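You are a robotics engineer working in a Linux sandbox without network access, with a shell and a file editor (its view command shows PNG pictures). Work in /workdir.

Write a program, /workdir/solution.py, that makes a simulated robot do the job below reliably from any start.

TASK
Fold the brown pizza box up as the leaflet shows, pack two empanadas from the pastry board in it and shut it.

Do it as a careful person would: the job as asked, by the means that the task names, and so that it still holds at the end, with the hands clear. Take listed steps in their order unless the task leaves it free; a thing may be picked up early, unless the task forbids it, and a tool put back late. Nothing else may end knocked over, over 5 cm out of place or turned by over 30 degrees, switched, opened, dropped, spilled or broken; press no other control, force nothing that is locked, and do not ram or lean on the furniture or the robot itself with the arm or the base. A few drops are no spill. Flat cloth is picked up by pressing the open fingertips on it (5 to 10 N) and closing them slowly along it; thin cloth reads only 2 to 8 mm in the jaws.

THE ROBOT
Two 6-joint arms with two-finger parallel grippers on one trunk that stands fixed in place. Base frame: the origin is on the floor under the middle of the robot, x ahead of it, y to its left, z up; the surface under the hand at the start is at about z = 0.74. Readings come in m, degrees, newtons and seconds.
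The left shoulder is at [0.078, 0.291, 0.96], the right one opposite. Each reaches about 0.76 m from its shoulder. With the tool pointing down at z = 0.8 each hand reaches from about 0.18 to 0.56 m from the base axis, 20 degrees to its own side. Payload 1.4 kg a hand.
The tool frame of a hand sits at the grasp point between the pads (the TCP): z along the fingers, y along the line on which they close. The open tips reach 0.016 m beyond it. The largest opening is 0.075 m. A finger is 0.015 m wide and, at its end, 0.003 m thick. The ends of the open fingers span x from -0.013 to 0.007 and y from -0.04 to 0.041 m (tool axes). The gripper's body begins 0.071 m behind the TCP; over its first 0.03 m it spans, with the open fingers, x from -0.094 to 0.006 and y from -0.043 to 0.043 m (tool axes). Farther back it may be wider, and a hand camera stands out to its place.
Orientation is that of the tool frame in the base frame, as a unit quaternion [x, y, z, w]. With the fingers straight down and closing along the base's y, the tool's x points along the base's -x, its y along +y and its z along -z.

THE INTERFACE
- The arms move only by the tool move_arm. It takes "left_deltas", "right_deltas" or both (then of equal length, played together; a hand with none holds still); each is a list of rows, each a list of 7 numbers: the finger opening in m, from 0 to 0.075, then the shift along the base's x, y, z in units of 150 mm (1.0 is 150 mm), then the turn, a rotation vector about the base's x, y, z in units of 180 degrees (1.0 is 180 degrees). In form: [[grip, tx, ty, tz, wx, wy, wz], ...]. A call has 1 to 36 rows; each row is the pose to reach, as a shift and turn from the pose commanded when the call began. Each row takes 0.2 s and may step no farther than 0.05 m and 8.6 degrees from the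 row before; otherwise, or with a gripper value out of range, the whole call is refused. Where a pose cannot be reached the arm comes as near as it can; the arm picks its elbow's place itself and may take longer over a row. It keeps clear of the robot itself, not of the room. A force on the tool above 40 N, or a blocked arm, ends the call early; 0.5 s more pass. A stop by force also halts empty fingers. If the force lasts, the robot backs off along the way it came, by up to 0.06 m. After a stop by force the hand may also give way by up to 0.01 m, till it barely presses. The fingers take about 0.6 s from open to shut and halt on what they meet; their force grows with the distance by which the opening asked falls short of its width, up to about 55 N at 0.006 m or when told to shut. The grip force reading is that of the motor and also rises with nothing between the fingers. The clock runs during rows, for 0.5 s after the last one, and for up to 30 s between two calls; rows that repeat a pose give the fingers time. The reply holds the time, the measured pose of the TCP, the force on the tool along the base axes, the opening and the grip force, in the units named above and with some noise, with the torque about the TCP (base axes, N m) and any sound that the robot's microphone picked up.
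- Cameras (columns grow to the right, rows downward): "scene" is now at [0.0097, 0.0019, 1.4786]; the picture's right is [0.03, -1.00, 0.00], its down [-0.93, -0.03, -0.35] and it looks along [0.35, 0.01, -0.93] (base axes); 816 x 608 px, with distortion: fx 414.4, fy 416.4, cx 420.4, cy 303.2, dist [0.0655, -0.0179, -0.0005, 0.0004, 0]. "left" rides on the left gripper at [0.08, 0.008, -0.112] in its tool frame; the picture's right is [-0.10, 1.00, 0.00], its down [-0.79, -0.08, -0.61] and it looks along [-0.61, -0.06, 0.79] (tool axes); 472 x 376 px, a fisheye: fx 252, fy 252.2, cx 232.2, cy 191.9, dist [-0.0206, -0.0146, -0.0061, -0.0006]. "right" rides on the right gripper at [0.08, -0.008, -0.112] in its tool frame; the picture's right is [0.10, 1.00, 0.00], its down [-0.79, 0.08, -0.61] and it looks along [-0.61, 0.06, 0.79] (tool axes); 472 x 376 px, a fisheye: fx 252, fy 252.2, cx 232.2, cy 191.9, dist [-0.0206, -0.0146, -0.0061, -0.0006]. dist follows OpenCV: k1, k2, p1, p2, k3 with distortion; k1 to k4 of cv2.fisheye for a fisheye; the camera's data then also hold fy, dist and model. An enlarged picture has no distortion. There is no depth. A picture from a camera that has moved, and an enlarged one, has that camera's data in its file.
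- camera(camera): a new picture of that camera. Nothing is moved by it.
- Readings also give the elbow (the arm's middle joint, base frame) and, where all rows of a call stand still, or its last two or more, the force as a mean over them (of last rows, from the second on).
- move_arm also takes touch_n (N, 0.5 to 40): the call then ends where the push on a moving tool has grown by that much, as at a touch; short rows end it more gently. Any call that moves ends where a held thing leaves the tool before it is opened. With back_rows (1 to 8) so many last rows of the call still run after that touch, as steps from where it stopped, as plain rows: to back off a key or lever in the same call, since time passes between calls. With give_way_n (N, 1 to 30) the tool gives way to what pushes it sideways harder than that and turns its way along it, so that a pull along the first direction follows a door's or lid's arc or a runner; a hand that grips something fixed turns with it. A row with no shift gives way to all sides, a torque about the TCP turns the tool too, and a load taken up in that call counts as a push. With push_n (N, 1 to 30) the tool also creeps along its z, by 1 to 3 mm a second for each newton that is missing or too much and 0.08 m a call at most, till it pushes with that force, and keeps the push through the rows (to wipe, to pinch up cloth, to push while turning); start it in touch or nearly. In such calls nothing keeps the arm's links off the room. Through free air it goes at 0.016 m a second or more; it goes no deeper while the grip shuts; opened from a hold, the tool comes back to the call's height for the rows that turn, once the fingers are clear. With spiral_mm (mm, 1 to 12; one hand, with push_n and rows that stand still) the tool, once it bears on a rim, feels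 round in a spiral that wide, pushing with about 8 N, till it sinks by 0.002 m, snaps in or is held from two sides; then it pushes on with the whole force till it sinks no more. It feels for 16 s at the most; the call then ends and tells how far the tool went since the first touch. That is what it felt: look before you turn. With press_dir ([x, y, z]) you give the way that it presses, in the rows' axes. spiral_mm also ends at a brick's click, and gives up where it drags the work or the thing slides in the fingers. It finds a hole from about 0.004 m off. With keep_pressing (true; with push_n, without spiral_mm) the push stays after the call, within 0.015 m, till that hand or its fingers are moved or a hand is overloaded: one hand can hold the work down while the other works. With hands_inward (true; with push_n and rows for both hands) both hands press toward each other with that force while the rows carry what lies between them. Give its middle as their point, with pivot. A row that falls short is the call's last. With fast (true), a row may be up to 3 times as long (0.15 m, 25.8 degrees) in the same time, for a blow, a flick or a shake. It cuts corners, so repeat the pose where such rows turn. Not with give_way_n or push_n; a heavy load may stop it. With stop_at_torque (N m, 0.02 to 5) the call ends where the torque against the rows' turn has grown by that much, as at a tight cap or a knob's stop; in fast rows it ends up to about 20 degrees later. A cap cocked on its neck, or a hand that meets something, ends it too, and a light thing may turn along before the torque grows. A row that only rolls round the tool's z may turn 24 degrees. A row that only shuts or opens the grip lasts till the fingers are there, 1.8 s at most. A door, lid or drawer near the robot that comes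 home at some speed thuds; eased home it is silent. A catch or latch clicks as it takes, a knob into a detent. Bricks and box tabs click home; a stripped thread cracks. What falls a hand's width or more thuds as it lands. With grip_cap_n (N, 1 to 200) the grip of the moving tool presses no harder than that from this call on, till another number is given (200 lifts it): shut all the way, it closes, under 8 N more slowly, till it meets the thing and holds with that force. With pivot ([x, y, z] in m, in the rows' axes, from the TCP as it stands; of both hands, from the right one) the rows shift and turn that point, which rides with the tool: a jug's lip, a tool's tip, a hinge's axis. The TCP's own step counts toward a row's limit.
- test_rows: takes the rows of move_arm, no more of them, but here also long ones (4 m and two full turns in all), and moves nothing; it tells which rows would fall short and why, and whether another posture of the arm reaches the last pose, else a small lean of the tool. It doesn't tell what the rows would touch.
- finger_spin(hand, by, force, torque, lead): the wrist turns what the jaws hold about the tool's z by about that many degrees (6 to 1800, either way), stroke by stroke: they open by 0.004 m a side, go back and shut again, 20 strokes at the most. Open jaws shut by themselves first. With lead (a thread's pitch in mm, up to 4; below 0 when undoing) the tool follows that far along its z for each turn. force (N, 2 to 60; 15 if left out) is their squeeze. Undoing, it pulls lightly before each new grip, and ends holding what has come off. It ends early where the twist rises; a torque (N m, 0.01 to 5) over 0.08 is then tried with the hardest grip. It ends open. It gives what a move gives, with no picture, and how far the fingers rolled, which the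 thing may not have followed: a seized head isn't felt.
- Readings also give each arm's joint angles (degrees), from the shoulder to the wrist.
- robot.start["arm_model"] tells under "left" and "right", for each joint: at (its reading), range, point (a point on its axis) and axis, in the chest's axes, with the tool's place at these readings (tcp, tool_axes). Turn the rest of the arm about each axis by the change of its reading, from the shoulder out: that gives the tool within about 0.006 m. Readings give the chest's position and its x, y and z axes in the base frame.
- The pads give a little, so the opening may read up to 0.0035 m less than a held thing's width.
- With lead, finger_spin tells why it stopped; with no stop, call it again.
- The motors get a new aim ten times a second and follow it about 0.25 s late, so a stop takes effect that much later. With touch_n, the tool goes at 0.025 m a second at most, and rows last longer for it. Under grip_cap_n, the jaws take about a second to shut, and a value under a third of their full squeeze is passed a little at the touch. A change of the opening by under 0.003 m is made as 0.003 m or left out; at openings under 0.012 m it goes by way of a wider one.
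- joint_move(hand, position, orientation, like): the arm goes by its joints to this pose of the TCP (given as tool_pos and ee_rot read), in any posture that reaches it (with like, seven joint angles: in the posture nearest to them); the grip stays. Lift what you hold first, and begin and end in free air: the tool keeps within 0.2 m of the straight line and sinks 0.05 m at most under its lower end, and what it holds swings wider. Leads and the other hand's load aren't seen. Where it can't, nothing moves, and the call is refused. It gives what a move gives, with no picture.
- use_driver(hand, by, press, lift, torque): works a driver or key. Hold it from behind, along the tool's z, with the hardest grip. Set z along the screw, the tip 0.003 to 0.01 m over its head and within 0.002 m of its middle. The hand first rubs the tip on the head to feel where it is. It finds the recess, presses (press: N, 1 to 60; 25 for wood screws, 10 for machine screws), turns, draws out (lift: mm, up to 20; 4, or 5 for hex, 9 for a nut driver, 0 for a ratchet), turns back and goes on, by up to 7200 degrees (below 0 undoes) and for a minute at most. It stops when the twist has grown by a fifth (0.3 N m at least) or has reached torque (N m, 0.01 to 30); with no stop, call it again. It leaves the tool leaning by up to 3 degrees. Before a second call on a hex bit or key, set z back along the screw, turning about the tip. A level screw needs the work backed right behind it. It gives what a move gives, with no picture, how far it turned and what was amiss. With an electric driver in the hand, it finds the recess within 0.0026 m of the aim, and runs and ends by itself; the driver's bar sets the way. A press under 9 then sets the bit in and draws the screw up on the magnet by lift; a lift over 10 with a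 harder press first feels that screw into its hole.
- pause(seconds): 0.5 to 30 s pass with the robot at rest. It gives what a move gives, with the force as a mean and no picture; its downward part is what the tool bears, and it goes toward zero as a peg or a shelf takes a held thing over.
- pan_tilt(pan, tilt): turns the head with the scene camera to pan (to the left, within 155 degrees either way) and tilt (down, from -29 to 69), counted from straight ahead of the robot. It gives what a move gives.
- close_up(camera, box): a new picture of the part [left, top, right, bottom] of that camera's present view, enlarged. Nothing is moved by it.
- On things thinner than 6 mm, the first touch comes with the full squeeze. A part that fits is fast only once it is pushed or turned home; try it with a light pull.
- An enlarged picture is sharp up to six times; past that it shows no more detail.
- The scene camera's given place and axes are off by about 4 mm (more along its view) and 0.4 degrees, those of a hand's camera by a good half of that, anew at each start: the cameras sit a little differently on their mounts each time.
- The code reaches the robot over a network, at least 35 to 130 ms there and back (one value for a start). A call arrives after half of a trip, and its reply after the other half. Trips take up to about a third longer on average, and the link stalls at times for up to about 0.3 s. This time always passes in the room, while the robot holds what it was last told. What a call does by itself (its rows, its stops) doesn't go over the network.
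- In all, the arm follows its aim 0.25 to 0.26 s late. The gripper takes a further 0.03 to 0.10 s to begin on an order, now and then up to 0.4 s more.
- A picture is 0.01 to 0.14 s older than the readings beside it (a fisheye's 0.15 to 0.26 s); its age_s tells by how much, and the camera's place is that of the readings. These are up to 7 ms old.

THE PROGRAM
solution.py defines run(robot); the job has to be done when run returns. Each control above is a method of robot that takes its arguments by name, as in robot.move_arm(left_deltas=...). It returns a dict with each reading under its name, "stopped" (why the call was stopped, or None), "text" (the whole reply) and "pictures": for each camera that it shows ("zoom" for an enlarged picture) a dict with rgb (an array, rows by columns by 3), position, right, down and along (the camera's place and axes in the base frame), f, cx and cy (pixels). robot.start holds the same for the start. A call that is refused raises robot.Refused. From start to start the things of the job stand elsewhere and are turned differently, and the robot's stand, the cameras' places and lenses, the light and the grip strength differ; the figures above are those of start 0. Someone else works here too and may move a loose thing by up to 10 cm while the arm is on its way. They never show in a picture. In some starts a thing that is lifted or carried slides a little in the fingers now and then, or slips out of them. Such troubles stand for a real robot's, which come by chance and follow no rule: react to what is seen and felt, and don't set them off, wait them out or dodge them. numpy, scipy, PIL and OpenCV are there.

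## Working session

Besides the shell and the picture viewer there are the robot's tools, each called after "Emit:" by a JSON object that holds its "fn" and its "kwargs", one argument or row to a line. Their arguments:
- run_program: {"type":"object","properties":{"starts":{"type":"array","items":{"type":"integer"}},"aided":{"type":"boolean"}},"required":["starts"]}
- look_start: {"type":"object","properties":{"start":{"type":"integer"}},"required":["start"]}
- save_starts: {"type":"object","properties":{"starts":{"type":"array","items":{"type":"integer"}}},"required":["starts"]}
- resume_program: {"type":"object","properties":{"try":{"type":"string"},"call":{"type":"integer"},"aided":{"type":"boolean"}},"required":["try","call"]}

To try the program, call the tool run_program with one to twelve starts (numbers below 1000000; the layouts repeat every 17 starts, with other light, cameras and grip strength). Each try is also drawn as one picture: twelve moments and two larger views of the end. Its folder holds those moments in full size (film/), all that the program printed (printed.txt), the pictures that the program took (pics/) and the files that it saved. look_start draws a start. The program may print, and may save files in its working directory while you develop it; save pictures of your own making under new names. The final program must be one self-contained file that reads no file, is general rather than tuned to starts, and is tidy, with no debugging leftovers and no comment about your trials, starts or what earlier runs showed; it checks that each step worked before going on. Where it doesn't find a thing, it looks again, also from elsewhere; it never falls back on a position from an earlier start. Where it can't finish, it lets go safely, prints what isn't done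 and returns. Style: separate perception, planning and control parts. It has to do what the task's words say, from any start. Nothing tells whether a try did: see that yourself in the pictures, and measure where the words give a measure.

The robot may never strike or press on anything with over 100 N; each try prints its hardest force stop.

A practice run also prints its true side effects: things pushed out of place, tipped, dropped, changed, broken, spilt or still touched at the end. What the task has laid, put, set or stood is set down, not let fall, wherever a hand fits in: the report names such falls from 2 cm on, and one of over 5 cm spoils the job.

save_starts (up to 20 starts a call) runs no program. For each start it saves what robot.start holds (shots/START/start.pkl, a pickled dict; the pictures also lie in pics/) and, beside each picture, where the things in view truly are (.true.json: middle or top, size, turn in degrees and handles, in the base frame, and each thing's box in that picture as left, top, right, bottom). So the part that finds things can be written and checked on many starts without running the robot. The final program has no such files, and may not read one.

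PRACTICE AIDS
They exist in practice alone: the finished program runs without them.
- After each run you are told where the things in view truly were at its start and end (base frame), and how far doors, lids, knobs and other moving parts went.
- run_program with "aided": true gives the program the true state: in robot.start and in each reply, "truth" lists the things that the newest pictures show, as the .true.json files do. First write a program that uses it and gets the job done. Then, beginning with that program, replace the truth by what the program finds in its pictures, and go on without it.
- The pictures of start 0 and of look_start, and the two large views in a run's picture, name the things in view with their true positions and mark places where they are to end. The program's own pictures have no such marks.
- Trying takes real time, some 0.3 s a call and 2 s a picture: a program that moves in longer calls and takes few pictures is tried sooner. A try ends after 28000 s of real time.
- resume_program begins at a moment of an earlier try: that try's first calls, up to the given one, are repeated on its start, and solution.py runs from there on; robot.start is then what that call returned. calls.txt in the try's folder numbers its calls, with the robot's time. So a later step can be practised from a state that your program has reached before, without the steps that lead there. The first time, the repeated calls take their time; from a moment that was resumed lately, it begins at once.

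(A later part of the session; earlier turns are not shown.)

Emit:
{"fn": "run_program", "kwargs": {
  "starts": [16],
  "aided": true
}}

```text
start 16: the program ran to its end; ended at 108 s after 527 calls; force stops 0; side effects: none; picture: runs/073_start16/film.png
truly, at the start (base frame, m): brown pizza box middle [0.387, 0.152, 0.741], turned -6.0 degrees; empanada middle [0.333, -0.188, 0.769], turned 117.0 degrees; brown pizza box inside top [0.387, 0.153, 0.743], turned -6.0 degrees; empanada middle [0.41, -0.136, 0.769], turned 129.0 degrees; pastry board middle [0.372, -0.162, 0.747], turned 124.0 degrees; brown pizza box left side middle [0.285, 0.163, 0.741], turned to 0.0 degrees (shut 90.0, open 0.0); brown pizza box left front ear middle [0.274, 0.063, 0.741], turned to -0.0 degrees (shut 90.0, open 0.0); brown pizza box front wall middle [0.377, 0.054, 0.741], turned to -0.0 degrees (shut 90.0, open 0.0); brown pizza box wall top middle [0.374, 0.029, 0.741], turned to -0.0 degrees (shut 90.0, open 0.0); brown pizza box inner wall middle [0.372, 0.005, 0.741], turned to 0.0 degrees (shut 90.0, open 0.0); brown pizza box left back ear middle [0.295, 0.26, 0.741], turned to 0.0 degrees (shut 90.0, open 0.0); brown pizza box back wall middle [0.398, 0.249, 0.741], turned to -0.0 degrees (shut 90.0, open 0.0); brown pizza box right side middle [0.49, 0.141, 0.741], turned to 0.0 degrees (shut 90.0, open 0.0); brown pizza box right front ear middle [0.479, 0.041, 0.741], turned to -0.0 degrees (shut 90.0, open 0.0); brown pizza box right back ear middle [0.5, 0.238, 0.741], turned to 0.0 degrees (shut 90.0, open 0.0); brown pizza box left lid wing middle [0.315, 0.354, 0.741], turned to 0.0 degrees (shut 90.0, open 0.0)
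truly, at the end (base frame, m): brown pizza box middle [0.387, 0.152, 0.741], turned -6.0 degrees; empanada middle [0.333, -0.188, 0.769], turned 117.0 degrees; brown pizza box inside top [0.387, 0.153, 0.743], turned -6.0 degrees; empanada middle [0.41, -0.136, 0.769], turned 129.0 degrees; pastry board middle [0.372, -0.162, 0.747], turned 124.0 degrees; brown pizza box left side middle [0.285, 0.163, 0.741], turned to 0.0 degrees (shut 90.0, open 0.0); brown pizza box front wall middle [0.377, 0.054, 0.741], turned to -0.0 degrees (shut 90.0, open 0.0); brown pizza box left front ear middle [0.274, 0.063, 0.741], turned to -0.0 degrees (shut 90.0, open 0.0); brown pizza box wall top middle [0.374, 0.029, 0.741], turned to -0.0 degrees (shut 90.0, open 0.0); brown pizza box back wall middle [0.398, 0.249, 0.741], turned to -0.0 degrees (shut 90.0, open 0.0); brown pizza box left back ear middle [0.295, 0.26, 0.741], turned to 0.0 degrees (shut 90.0, open 0.0); brown pizza box inner wall middle [0.372, 0.005, 0.741], turned to 0.0 degrees (shut 90.0, open 0.0); brown pizza box right side middle [0.49, 0.141, 0.741], turned to 0.0 degrees (shut 90.0, open 0.0); brown pizza box right front ear middle [0.479, 0.041, 0.741], turned to -0.0 degrees (shut 90.0, open 0.0); brown pizza box right back ear middle [0.5, 0.238, 0.741], turned to 0.0 degrees (shut 90.0, open 0.0); brown pizza box lid middle [0.408, 0.342, 0.741], turned to 0.0 degrees (shut 90.0, open 0.0)
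truly, parts that move: brown pizza box left side turns from 90 (shut) to 0 (open) degrees: 0 at the start, 0 to 0 on the way, 0 at the end; brown pizza box left front ear turns from 90 (shut) to 0 (open) degrees: -0 at the start, -0 to -0 on the way, -0 at the end; brown pizza box front wall turns from 90 (shut) to 0 (open) degrees: -0 at the start, -0 to -0 on the way, -0 at the end; brown pizza box wall top turns from 90 (shut) to 0 (open) degrees: -0 at the start, -0 to -0 on the way, -0 at the end; brown pizza box inner wall turns from 90 (shut) to 0 (open) degrees: 0 at the start, 0 to 0 on the way, 0 at the end; brown pizza box left back ear turns from 90 (shut) to 0 (open) degrees: 0 at the start, 0 to 0 on the way, 0 at the end; brown pizza box back wall turns from 90 (shut) to 0 (open) degrees: -0 at the start, -0 to -0 on the way, -0 at the end; brown pizza box right side turns from 90 (shut) to 0 (open) degrees: 0 at the start, 0 to 0 on the way, 0 at the end
```

```bash
cd /workdir && cat src/a_base.py src/c_kinematics.py src/d_control.py
```

```text
"""Folds a pizza box from its flat blank, packs two empanadas in it and shuts it.

Lengths are in millimetres, forces in newtons and angles in degrees; only the arms'
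joints are in radians. Places on the box are (u, v, z): from the middle of its floor,
v toward the lid, u across, z above the table. With the lid on the robot's left, the
"far" parts are at +u and the "near" ones at -u.

Parts: the box's shape, perception, the arms' kinematics, planning, control, the job.
"""
import copy
import itertools
from contextlib import suppress
from dataclasses import dataclass, field, replace
from functools import cached_property, lru_cache
from math import acos, asin, atan2, cos, sin

import cv2
import numpy as np
from scipy.optimize import least_squares
from scipy.spatial import cKDTree
from scipy.spatial.transform import Rotation

X, Y, Z = np.eye(3)
DOWN = np.diag([-1.0, 1.0, -1.0])
HANDS = ("left", "right")


class Setback(Exception):
    """An attempt has to be broken off; the step can be tried again after a look."""


class GiveUp(Exception):
    """The job cannot be finished."""


def cos_sin(degrees):
    return np.cos(np.radians(degrees)), np.sin(np.radians(degrees))


def cross(a, b):
    return np.array([a[1] * b[2] - a[2] * b[1], a[2] * b[0] - a[0] * b[2], a[0] * b[1] - a[1] * b[0]])


def norm(v):
    return float(np.sqrt(np.dot(v, v)))


def from_rotvec(vector):
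    return cv2.Rodrigues(np.asarray(vector, float))[0]


def to_rotvec(matrix):
    return Rotation.from_matrix(matrix).as_rotvec()


def turn(axis, degrees):
    return from_rotvec(np.asarray(axis, float) * np.radians(degrees) / max(norm(axis), 1e-12))


def wrap(degrees):
    return (degrees + 180) % 360 - 180


def other(hand):
    return HANDS[hand == "left"]


# ---------------------------------------------------------------------------------------
# The box's shape
# ---------------------------------------------------------------------------------------

CARD = 3.0
HALF_U, HALF_V = 81.5, 76.5     # the floor, to its creases
SIDE_V = 73.5                   # the sides end here, and the ears begin
WALL = 43.1                     # a wall, from crease to crease
WALL_TOP = 6.6
LID_U, LID_LENGTH = 77.3, 142.9
SIDES = {"near": -1, "far": 1}


class Panel:
    """A convex piece of the flat blank that hangs on its parent along its first edge."""

    def __init__(self, parent, corners):
        self.parent = parent
        flat = np.array(corners, float)
        edges = np.roll(flat, -1, axis=0) - flat
        normals = edges[:, ::-1] * [1, -1] / np.linalg.norm(edges, axis=1)[:, None]
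        self.normals = normals * np.sign(((flat - flat.mean(0)) * normals).sum(1))[:, None]
        self.offsets = (flat * self.normals).sum(1)
        self.corners = np.c_[flat, np.full(len(flat), CARD / 2)]
        self.hinge = self.corners[:2].mean(0)
        self.outward = np.r_[-self.normals[0], 0]
        self.length = ((self.corners - self.hinge) @ self.outward).max()


def _panels():
    def strip(v0, half0, v1, half1):
        return [(-half0, v0), (half0, v0), (half1, v1), (-half1, v1)]

    panels = {
        "floor": Panel(None, strip(-HALF_V, HALF_U, HALF_V, HALF_U)),
        "front wall": Panel("floor", strip(-HALF_V, 83, -119.7, 83)),
        "wall top": Panel("front wall", strip(-119.7, 79, -126.3, 78.6)),
        "inner wall": Panel("wall top", strip(-126.3, 78.6, -168.6, 75.9)),
        "back wall": Panel("floor", strip(HALF_V, 82.5, 119.6, 82.5)),
        "lid": Panel("back wall", strip(119.6, LID_U, 262.5, LID_U)),
        "flap": Panel("lid", strip(262.5, 72.3, 296.3, 60.4)),
    }
    for name, sign in SIDES.items():
        for part, parent, corners in (
            ("side", "floor", [(HALF_U, -SIDE_V), (HALF_U, SIDE_V), (124.7, SIDE_V), (124.7, -SIDE_V)]),
            ("front ear", name + " side",
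             [(84.3, -SIDE_V), (122.4, -SIDE_V), (122.4, -109.5), (112.6, -129.2), (84.3, -129.2)]),
            ("back ear", name + " side",
             [(84.3, SIDE_V), (122.4, SIDE_V), (122.4, 103.4), (112.6, 123.2), (84.3, 123.2)]),
            ("wing", "lid", [(LID_U, 125.5), (LID_U, 254.8), (112, 241.5), (112, 164.2), (105.5, 149.8),
                             (98.5, 139.3), (91.3, 131.3), (84.5, 127.3)]),
        ):
            panels[f"{name} {part}"] = Panel(parent, [(sign * u, v) for u, v in corners])
    return panels


PANELS = _panels()

# One half of the flat blank's outer edge, in runs without a slit.
OUTLINE = (
    [(0, -167.6), (27.1, -167.6), (29.2, -170.6), (60.4, -170.6), (62.3, -167.6), (75.9, -167.6), (79, -119.7)],
    [(84.3, -120), (84.3, -129.2), (112.6, -129.2), (122.4, -109.5), (122.4, -73.6), (124.7, -73.6),
     (124.7, 73.6), (122.4, 73.6), (122.4, 103.4), (112.6, 123.2), (84.3, 123.2)],
    [(84.5, 127.3), (91.3, 131.3), (98.5, 139.3), (105.5, 149.8), (112, 164.2), (112, 241.5), (77.3, 254.8),
     (77.3, 262.5), (72.3, 262.5), (60.4, 296.3), (0, 296.3)],
)


class Box:
    """Where the box lies, and how far each crease is folded (0 flat, 90 square)."""

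    def __init__(self, origin, yaw, angles=None):
        self.origin = np.array(origin, float)
        self.yaw = float(yaw)
        self.axes = turn(Z, yaw)
        self.angles = {**dict.fromkeys(PANELS, 0.0), **(angles or {})}
        self._frames = None

    def placed(self, x, y, yaw):
        return Box((x, y, self.origin[2]), yaw, self.angles)

    def folded(self, angles):
        return Box(self.origin, self.yaw, {**self.angles, **angles})

    @property
    def place(self):
        return np.array([*self.origin[:2], self.yaw])

    def point(self, local):
        return self.origin + np.asarray(local, float) @ self.axes.T

    def local(self, point):
        return (np.asarray(point) - self.origin) @ self.axes

    def holds(self, xy):
        return bool(np.all(np.abs(self.local([*xy, 0])[:2]) < (HALF_U, HALF_V)))

    def frames(self):
        """For each panel the rotation and shift that take it from the flat blank into the room."""
        if self._frames is None:
            self._frames = {"floor": (self.axes, self.origin)}
            for name, panel in PANELS.items():
                if panel.parent:
                    rotation, shift = self._frames[panel.parent]
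                    fold = turn(cross(panel.outward, Z), self.angles[name])
                    self._frames[name] = (rotation @ fold, shift + rotation @ (panel.hinge - fold @ panel.hinge))
        return self._frames

    def corners(self):
        return {name: PANELS[name].corners @ r.T + t for name, (r, t) in self.frames().items()}

    def distance(self, points, ignore=()):
        """About how near the points come to the card."""
        nearest = np.inf
        for name, (rotation, shift) in self.frames().items():
            if name not in ignore and len(points):
                flat = (points - shift) @ rotation
                beside = (flat[:, :2] @ PANELS[name].normals.T - PANELS[name].offsets).max(1)
                nearest = min(nearest, np.hypot(np.maximum(beside, 0), flat[:, 2] - CARD / 2).min() - CARD / 2)
        return nearest


# ---------------------------------------------------------------------------------------
# The arms' kinematics and shape
# ---------------------------------------------------------------------------------------

class Chain:
    """The six joints of an arm: swing, shoulder, elbow, wrist pitch, wrist yaw and roll."""

    def __init__(self, start, hand):
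        model, used = start["arm_model"][hand], [0, 1, 3, 4, 5, 6]
        chest = np.array(start["chest position"])
        points, axes = 1000 * (np.array(model["point"])[used] + chest), np.array(model["axis"])[used]
        tcp, tool = 1000 * (np.array(model["tcp"]) + chest), np.array(model["tool_axes"]).T
        wrist = points[4] + axes[4] * ((points[5] - points[4]) @ axes[4])
        self.base = np.r_[points[0, :2], points[1, 2]]
        self.lengths = np.linalg.norm(np.diff([self.base, *points[1:4], wrist], axis=0), axis=1).tolist()
        self.wrist = (wrist - tcp) @ tool
        q = self.joints(tcp, tool)
        signs = np.sign((self.linkage(q).joint_axes * axes).sum(1))
        travel = np.radians(np.array(model["range"]) - np.array(model["at"])[:, None])[used]
        self.limits = np.sort(q[:, None] + signs[:, None] * travel, axis=1)
        self.limits[2, 0] = np.radians(15)      # a straighter elbow is too near its dead point

    def joints(self, tcp, axes):
        """The joint angles for this pose of the tool; beyond reach, those of the stretched arm."""
        offset, upper, fore, drop = self.lengths
        wrist = tcp + axes @ self.wrist - self.base
        swing = atan2(wrist[1], wrist[0])
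        out, across = np.array([[cos(swing), sin(swing), 0], [-sin(swing), cos(swing), 0]])
        x, z = axes[:, 0], axes[:, 2]
        pitch = atan2(z @ out, z[2]) % (2 * np.pi)
        far, high = wrist @ out - offset - drop * sin(pitch), wrist[2] - drop * cos(pitch)
        elbow = acos(max(-1, min(1, (far ** 2 + high ** 2 - upper ** 2 - fore ** 2) / (2 * upper * fore))))
        shoulder = atan2(far, high) - atan2(fore * sin(elbow), upper + fore * cos(elbow))
        yaw_axis = sin(pitch) * Z - cos(pitch) * out
        yaw, roll = asin(max(-1, min(1, z @ across))), atan2(x @ cross(z, yaw_axis), -(x @ yaw_axis))
        return np.array([swing, shoulder, elbow, pitch - shoulder - elbow, yaw, roll])

    def linkage(self, q):
        out, across = np.array([[cos(q[0]), sin(q[0]), 0], [-sin(q[0]), cos(q[0]), 0]])
        points = [self.base]
        for length, pitch in zip(self.lengths, (np.pi / 2, q[1], q[1] + q[2], q[1] + q[2] + q[3])):
            along = sin(pitch) * out + cos(pitch) * Z
            points.append(points[-1] + length * along)
        yaw_axis, z = cross(along, across), along * cos(q[4]) + across * sin(q[4])
        x = cross(z, yaw_axis) * sin(q[5]) - yaw_axis * cos(q[5])
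        axes = np.array([x, cross(z, x), z]).T
        return Linkage(points[-1] - axes @ self.wrist, axes, np.array(points + points[-1:]),
                       np.array([Z, across, across, across, yaw_axis, -z]))


@dataclass
class Linkage:
    tcp: np.ndarray
    axes: np.ndarray
    joint_points: np.ndarray
    joint_axes: np.ndarray

    def torques(self, wrench):
        """At the joints, for a force and a torque that the tool exerts at its TCP."""
        return (self.joint_axes * (np.cross(self.tcp - self.joint_points, wrench[:3]) + wrench[3:])).sum(1)

    def loads(self):
        """About what the arm's own weight puts on each joint, in N m."""
        _, shoulder, elbow, pitch, wrist, _ = self.joint_points
        places = np.array([(shoulder + elbow) / 2, elbow, (elbow + pitch) / 2, pitch,
                           wrist + 39.5 * self.joint_axes[4], self.tcp + self.axes @ (-40, 0, -110)])
        masses, last_joint = np.array([1.0, 0.5, 0.6, 0.4, 0.4, 0.9]), np.array([1, 1, 2, 2, 3, 5])
        levers = (np.cross(places[None] - self.joint_points[:, None], -Z) * self.joint_axes[:, None]).sum(2)
        return 0.0098 * (levers * masses * (last_joint >= np.arange(6)[:, None])).sum(1)


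def _shell(*spans):
    grid = np.stack(np.meshgrid(*(np.linspace(a, b, int(np.ceil((b - a) / 12)) + 1) for a, b in spans)), -1)
    outer = np.ones(grid.shape[:3], bool)
    outer[1:-1, 1:-1, 1:-1] = False
    return grid[outer]


def _finger():
    depths, backs, thicknesses = np.array([(0, 1, 2), (12, -7, 3.5), (24, -16, 5), (36, -27, 8),
                                           (48, -40, 13), (60, -55, 18), (72, -72, 22), (84, -90, 22)]).T
    points = []
    for depth in (*range(0, 48, 4), 48, 60, 72, 84):
        back, thickness = np.interp(depth, depths, backs), np.interp(depth, depths, thicknesses)
        for x in np.linspace(back, 6, 2 + int((6 - back) / (5 if depth < 48 else 12))):
            points += [(x, 0, TIP[2] - depth), (x, thickness, TIP[2] - depth)]
    return np.array(points)


# In the tool's axes: the end of the shut fingers, one finger, and the rest of the hand.
TIP = np.array([3.5, 0, 16.0])
FINGER = _finger()
PALM = _shell((-94, 6), (-43, 43), (-101, -71))
HOUSING = np.vstack([PALM, _shell((55, 103), (-28, 28), (-140, -98)), _shell((0, 55), (-20, 20), (-140, -115)),
                     [(-44 + 42 * cos(a), 42 * sin(a), z) for a in np.arange(0, 6.28, 0.35)
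                      for z in range(-190, -104, 12)]])
WIDEST, LINK_RADIUS = 75.0, 40.0
SHELF_FRONT, SHELF_LEVELS = 177.0, (870.0, 955.0)       # the trunk's shelf, with a margin


class Shape:
    """Points on an arm in one posture."""

    def __init__(self, linkage, opening):
        self.linkage = linkage
        finger = FINGER + (0, max(opening, 0) / 2, 0)
        self.local = np.vstack([finger, finger * (1, -1, 1), HOUSING])
        self.hand = self.local @ linkage.axes.T + linkage.tcp

    @cached_property
    def links(self):
        ends = self.linkage.joint_points[1:5]
        return np.vstack([np.linspace(a, b, n) for a, b, n in zip(ends, ends[1:], (9, 9, 4))])

    @cached_property
    def tree(self):
        return cKDTree(self.hand)

    @property
    def above_tips(self):
        return self.hand[self.local[:, 2] < TIP[2] - 14]

    @property
    def shelf_gap(self):
        level = (self.hand[:, 2] > SHELF_LEVELS[0]) & (self.hand[:, 2] < SHELF_LEVELS[1])
        return self.hand[level, 0].min(initial=np.inf) - SHELF_FRONT

    def gap(self, other):
        return min(self.tree.query(other.hand, distance_upper_bound=40)[0].min(),
                   self.tree.query(other.links)[0].min() - LINK_RADIUS,
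                   other.tree.query(self.links)[0].min() - LINK_RADIUS,
                   np.linalg.norm(self.links[:, None] - other.links, axis=2).min() - 2 * LINK_RADIUS)

    def solids(self):
        """Convex pieces that cover the arm: fingers and palm first."""
        cuts = np.cumsum([len(FINGER), len(FINGER), len(PALM)])
        cube = 1.2 * LINK_RADIUS * np.array(list(itertools.product((-1, 1), repeat=3)))
        return np.split(self.hand, cuts) + [np.vstack([a + cube, b + cube])
                                            for a, b in zip(self.links, self.links[1:])]


# ---------------------------------------------------------------------------------------
# Control: soft arms that follow aims
# ---------------------------------------------------------------------------------------

SHUT = -1.0         # as an opening: squeeze
NO_WRENCH = np.zeros(6)
NO_CAP = 200


@dataclass
class Aim:
    """A pose for a hand, the force and torque it is to exert there, and the rows it may take."""

    tcp: np.ndarray
    axes: np.ndarray
    opening: float = 0.0
    wrench: np.ndarray = field(default_factory=NO_WRENCH.copy)
    rows: int = 0           # 0: as many as the distance needs
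    box: Box = None         # the box's state at that moment, where it differs from the stroke's start


def easing(rows):
    """Shares of a way, one for each row, that end gently."""
    return np.r_[np.arange(1, rows), rows - np.array([0.45, 0.12, 0])] / rows


class Arm:
    """Knows where a hand really is, and commands beyond an aim by what the joints will lag.

    `goal` is the wanted (joint angles, opening, wrench); `sense` is the way each joint last turned.
    """

    STIFFNESS = 1000.0 * np.array([80, 80, 80, 10, 10, 10])     # N mm for each radian
    FRICTION = np.radians([0.42, 0, 0, 0.6, 0.9, 0.95])
    FRICTION_BY_LOAD = np.radians([0, 0.17, 0.19, 0.5, 0.5, 0])
    SAG = np.radians([0, 0.1, 0.15, 0.1, 0, 0])
    PLAY = np.radians([0.2, 0.05, 0.05, 0.25, 0.25, 0.7])

    def __init__(self, hand, start):
        self.hand = hand
        self.motor_chain = Chain(start, hand)       # as the robot reads itself
        self.chain = copy.copy(self.motor_chain)    # as calibrated
        self.offsets, self.mount = np.zeros(6), np.zeros(6)
        self.sense, self.learned_friction = np.zeros(6), np.zeros((2, 6))
        self.read(start)
        self.accept_pose(min(self.opening, WIDEST))

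    def read(self, reply):
        self.read_tcp = 1000 * np.array(reply[self.hand + "_tool_pos"])
        self.read_axes = Rotation.from_quat(reply[self.hand + "_ee_rot"]).as_matrix()
        self.read_joints = self.motor_chain.joints(self.read_tcp, self.read_axes)
        self.opening = 1000 * reply[self.hand + "_opening"]

    def accept_pose(self, opening):
        """After a stop the robot counts its commands from the pose that it reads."""
        self.commanded = (self.read_tcp, self.read_axes, opening)
        self.goal = (self.joints, opening, NO_WRENCH)

    @property
    def joints(self):
        return self.read_joints + self.offsets - self.PLAY * self.sense

    @property
    def pose(self):
        return self.chain.linkage(self.joints)

    @property
    def aim(self):
        linkage = self.chain.linkage(self.goal[0])
        return Aim(linkage.tcp, linkage.axes, *self.goal[1:])

    @property
    def shape(self):
        return Shape(self.pose, self.opening)

    def allows(self, q, margin):
        room = self.chain.limits + self.offsets[:, None] - q[:, None]
        return max(room[:, 0].max(), -room[:, 1].min()) < -np.radians(margin)

    def headroom(self, wanted):
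        """How much of that height the hand can rise straight up from its aim."""
        aim = self.aim
        while wanted > 0 and not self.allows(self.chain.joints(aim.tcp + wanted * Z, aim.axes), 2):
            wanted -= 5
        return max(wanted, 0)

    def pushing(self, q, wrench):
        """The joint angles to command so that the hand, held back at q, exerts the wrench."""
        return q + self.chain.linkage(q).torques(wrench) / self.STIFFNESS if wrench.any() else q

    def shapes(self, q, opening, wrench=NO_WRENCH):
        """The arm as it really is, and as the robot takes it to be when it checks a command against itself."""
        return (Shape(self.chain.linkage(q), opening),
                Shape(self.motor_chain.linkage(self.pushing(q, wrench) - self.offsets), opening))

    def camera_motion(self):
        """The rigid motion from where the robot reads the hand's camera to where it really is."""
        pose = self.pose
        rotation = pose.axes @ from_rotvec(self.mount[3:]) @ self.read_axes.T
        return rotation, pose.tcp + pose.axes @ self.mount[:3] - rotation @ self.read_tcp

    def calibrate(self, sightings, touches):
        """Fits the joints' offsets, the arm's foot and the camera's mount; False if the data disagree.

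        A sighting is (joint angles, TCP, axes) as the camera tells them; a touch is (joint angles, height).
        """
        spread = np.r_[[0.04] * 6, [2.5] * 3, [0.004] * 3, [5] * 3]

        def misfits(x):
            found = []
            for q, tcp, axes in sightings:
                pose = self.motor_chain.linkage(q + x[:6])
                found += [tcp - pose.tcp - pose.axes @ x[6:9] - x[12:],
                          170 * to_rotvec(axes @ (pose.axes @ from_rotvec(x[9:12])).T)]
            for q, height in touches:
                pose = self.motor_chain.linkage(q + x[:6])
                found.append([2 * (height - (pose.tcp + pose.axes @ TIP)[2] - x[14])])
            return np.concatenate(found)

        x = least_squares(lambda x: np.r_[misfits(x), 0.7 * x / spread], np.zeros(15), x_scale=spread,
                          loss="soft_l1", f_scale=2).x
        note(self.hand, "offsets", np.degrees(x[:6]), "mount", x[6:9], "foot", x[12:], "misfits", misfits(x))
        errors = np.linalg.norm(misfits(x)[:6 * len(sightings)].reshape(-1, 6), axis=1)
        if errors.max() > 12:
            del sightings[errors.argmax()]
            return len(sightings) >= 3 and self.calibrate(sightings, touches)
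        self.goal = (self.goal[0] + x[:6] - self.offsets, *self.goal[1:])
        self.offsets, self.mount, self.chain.base = x[:6], x[6:12], self.motor_chain.base + x[12:]
        return True

    def path(self, aims, speed, spin):
        """Goals for each row along straight lines through the aims."""
        goals, a = [], self.aim
        for b in aims:
            rotation = to_rotvec(b.axes @ a.axes.T)
            length, angle = norm(b.tcp - a.tcp), np.degrees(norm(rotation))
            rows = b.rows or max(1, int(np.ceil(5 * max(length / speed, angle / spin) - 1e-6)))
            gentle = b is aims[-1] and not b.rows and max(length / 8, angle / 1.7) > rows
            for t in easing(rows) if gentle else np.arange(1, rows + 1) / rows:
                q = self.chain.joints(a.tcp + t * (b.tcp - a.tcp), from_rotvec(t * rotation) @ a.axes)
                if not self.allows(q, 1.5):
                    raise Setback(f"the {self.hand} hand cannot reach")
                opening = b.opening if SHUT in (a.opening, b.opening) else a.opening + t * (b.opening - a.opening)
                goals.append((q, opening, a.wrench + t * (b.wrench - a.wrench)))
            a = b
        return goals

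    def command(self, goal):
        """Makes this the goal; returns the (TCP, axes, opening) to ask of the robot for it."""
        q, opening, wrench = goal
        self.sense = np.clip(self.sense + (q - self.goal[0]) / np.radians(0.05), -1, 1)
        self.goal = goal
        friction = (self.FRICTION + self.FRICTION_BY_LOAD * np.abs(self.chain.linkage(q).loads())
                    + np.where(self.sense > 0, *self.learned_friction))
        asked = self.motor_chain.linkage(self.pushing(q, wrench) - self.offsets - self.SAG
                                         + (friction + self.PLAY) * self.sense)
        return asked.tcp, asked.axes, float(np.clip(opening, 0, WIDEST))

    def learn(self):
        """Corrects the friction terms by what the free hand falls short; False if it is on its aim."""
        pose, aim = self.pose, self.aim
        if norm(pose.tcp - aim.tcp) < 1.2 and norm(to_rotvec(pose.axes @ aim.axes.T)) < 0.012:
            return False
        for j, error in enumerate(self.goal[0] - self.joints):
            least = np.radians((0.08, 0.08, 0.1, 0.15, 0.15, 0.3)[j])
            if abs(error) > least:
                if abs(self.sense[j]) == 1:
                    terms = self.learned_friction[int(self.sense[j] < 0)]
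                    terms[j] = np.clip(terms[j] + 0.8 * error * self.sense[j], -0.012, 0.02)
                if error * self.sense[j] > 0 or abs(error) > 2 * least:
                    self.sense[j] = np.sign(error)
        return True


class Bot:
    """Both arms, and the line to the robot."""

    def __init__(self, robot):
        self.robot = robot
        self.arms = {hand: Arm(hand, robot.start) for hand in HANDS}
        self.clicks = 0

    def call(self, name, **arguments):
        reply = getattr(self.robot, name)(**arguments)
        if "left_tool_pos" in reply:
            for arm in self.arms.values():
                arm.read(reply)
        self.clicks += sum(line.count("click") for line in reply["text"].splitlines() if line.startswith("heard"))
        return reply

    def move(self, aims, speed=150, spin=25, cap=None):
        """Takes each hand through its aims. False if something slipped from the fingers on the way."""
        return self.play({hand: self.arms[hand].path(aims[hand], speed, spin) for hand in aims}, cap)

    def play(self, paths, cap=None):
        before = {hand: (arm.goal, arm.sense) for hand, arm in self.arms.items()}
        commands = self._commands(paths)
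        for first in range(0, len(next(iter(commands.values()))), 36):
            batch = {hand: poses[first:first + 36] for hand, poses in commands.items()}
            arguments = {f"{hand}_deltas": self._rows(hand, poses) for hand, poses in batch.items()}
            try:
                reply = self.call("move_arm", **arguments, **({"grip_cap_n": cap} if cap else {}))
            except self.robot.Refused as refusal:
                for hand in paths:
                    arm = self.arms[hand]
                    arm.goal, arm.sense = before[hand] if first == 0 else ((arm.joints, *arm.goal[1:]), arm.sense)
                raise Setback(f"a move was refused: {refusal}") from refusal
            if reply["stopped"] or "short" in reply["text"]:
                return self._stopped(reply["stopped"] or "a row fell short", paths)
            for hand, poses in batch.items():
                self.arms[hand].commanded = poses[-1]
        return True

    def settle(self, hand, rounds=3):
        arm = self.arms[hand]
        for _ in range(rounds):
            if arm.learn():
                self.play({hand: [arm.goal] * 2})

    def _commands(self, paths):
        """The poses to ask for, as many for each hand, in steps that the robot accepts."""
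        commands = {hand: [self.arms[hand].commanded] for hand in paths}
        for row in range(max(map(len, paths.values()))):
            steps = {hand: (commands[hand][-1], self.arms[hand].command(path[min(row, len(path) - 1)]))
                     for hand, path in paths.items()}
            turns = {hand: to_rotvec(b[1] @ a[1].T) for hand, (a, b) in steps.items()}
            parts = 1 + int(max(max(norm(b[0] - a[0]) / 48, np.degrees(norm(turns[hand])) / 8.3)
                                for hand, (a, b) in steps.items()))
            for hand, (a, b) in steps.items():
                commands[hand] += [(a[0] + t * (b[0] - a[0]), from_rotvec(t * turns[hand]) @ a[1], b[2])
                                   for t in np.arange(1, parts + 1) / parts]
        return {hand: poses[1:] for hand, poses in commands.items()}

    def _rows(self, hand, poses):
        tcp, axes, _ = self.arms[hand].commanded
        return [[opening / 1000, *((p - tcp) / 150).tolist(), *(to_rotvec(r @ axes.T) / np.pi).tolist()]
                for p, r, opening in poses]

    def _stopped(self, reason, paths):
        note("STOP", reason)
        pressing = {hand: [arm.goal] * 3 for hand, arm in self.arms.items()
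                    if hand not in paths and arm.goal[2].any()}
        for arm in self.arms.values():
            arm.accept_pose(np.clip(arm.opening, 0, WIDEST))
        if "held thing" not in reason:
            raise Setback(reason)
        if pressing:
            self.play(pressing)
        return False
```

```bash
cd /workdir && ls runs/073_start16 && cat runs/073_start16/log.txt | cut -c1-1500
```

```text
calls.txt
film
film.png
log.txt
pics
printed.txt
probe.pkl
solution.py
2 6s TEXT every row is in reach
2 6s TEXT every row is in reach
2 6s TEXT every row is in reach
2 6s TEXT every row is in reach
2 6s cpu 17.8
3 103s commanded [350.6 128.1 896.5] [ 350.6 -128.1  896.5]
3 103s still clock: 103.9 | left_tool_pos: [0.3495, 0.1302, 0.8983] | left_ee_rot: [-0.007, 1.0, 0.005, -0.003] | left_contact_force: [-5.5, 4.8, -2.6] | left_mean force: [-6.34, 4.84, -1.44] | left_wrist_torque: [-0.12, -0.02, -0.11] | left_opening: 0.0 | left_grip_force: 42.2 | left_joint angles: [27.1, 25.0, 0.0, 92.7, 62.8, 90.4, 27.8] | left_elbow: [0.1771, 0.2402, 1.1989] | right_tool_pos: [0.3498, -0.1293, 0.8982] | right_ee_rot: [0.006, 1.0, - [349.5 130.2 898.3] [ 349.8 -129.3  898.2]
3 103s short clock: 105.3 | left_tool_pos: [0.3511, 0.0232, 0.9002] | left_ee_rot: [0.0, 1.0, 0.003, 0.003] | left_contact_force: [-7.2, 6.1, -1.4] | left_wrist_torque: [-0.06, 0.0, -0.08] | left_opening: 0.0 | left_grip_force: 42.1 | left_joint angles: [39.7, 38.4, 0.0, 71.4, 70.2, 90.4, 39.7] | left_elbow: [0.2011, 0.183, 1.1669] | left hand out of reach, approached as far as the arm can: row 4 (row 4: the arm would meet the other arm; short by  [351.1  23.2 900.2] [ 349.8 -129.3  898.2]
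3 103s still clock: 106.3 | left_tool_pos: [0.3497, 0.0241, 0.9009] | left_ee_rot: [-0.004, 1.0, 0.005, -0.002] | left_contact_force: [-7.4, 7.7, -2.1] | left_mean force: [-7.72, 6.82, -1.84] | left_wrist_torque: [-0.05, -0.01, -0.06] | left_opening: 0.0 | left_grip_force: 42.3 | left_joint angles: [39.7, 38.4, 0.0, 71.3, 70.9, 90.4, 40.2] | left_elbow: [0.202, 0.182, 1.1671] | right_tool_pos: [0.3498, -0.1293, 0.8982] | right_ee_rot: [0.006, 1.0, -0. [349.7  24.1 900.9] [ 349.8 -129.3  898.2]
3 103s back clock: 107.8 | left_tool_pos: [0.3468, 0.1408, 0.8921] | left_ee_rot: [-0.023, 0.999, 0.018, -0.022] | left_contact_force: [6.8, -3.0, -0.6] | left_wrist_torque: [-0.04, 0.12, 0.14] | left_opening: 0.0 | left_grip_force: 42.5 | left_joint angles: [25.7, 26.1, 0.0, 93.1, 64.0, 90.6, 28.4] | left_elbow: [0.1829, 0.2409, 1.1971] | right_tool_pos: [0.3497, -0.1293, 0.8982] | right_ee_rot: [0.006, 1.0, -0.005, 0.0] | right_contact_force: [-6.9 [346.8 140.8 892.1] [ 349.7 -129.3  898.2]
```

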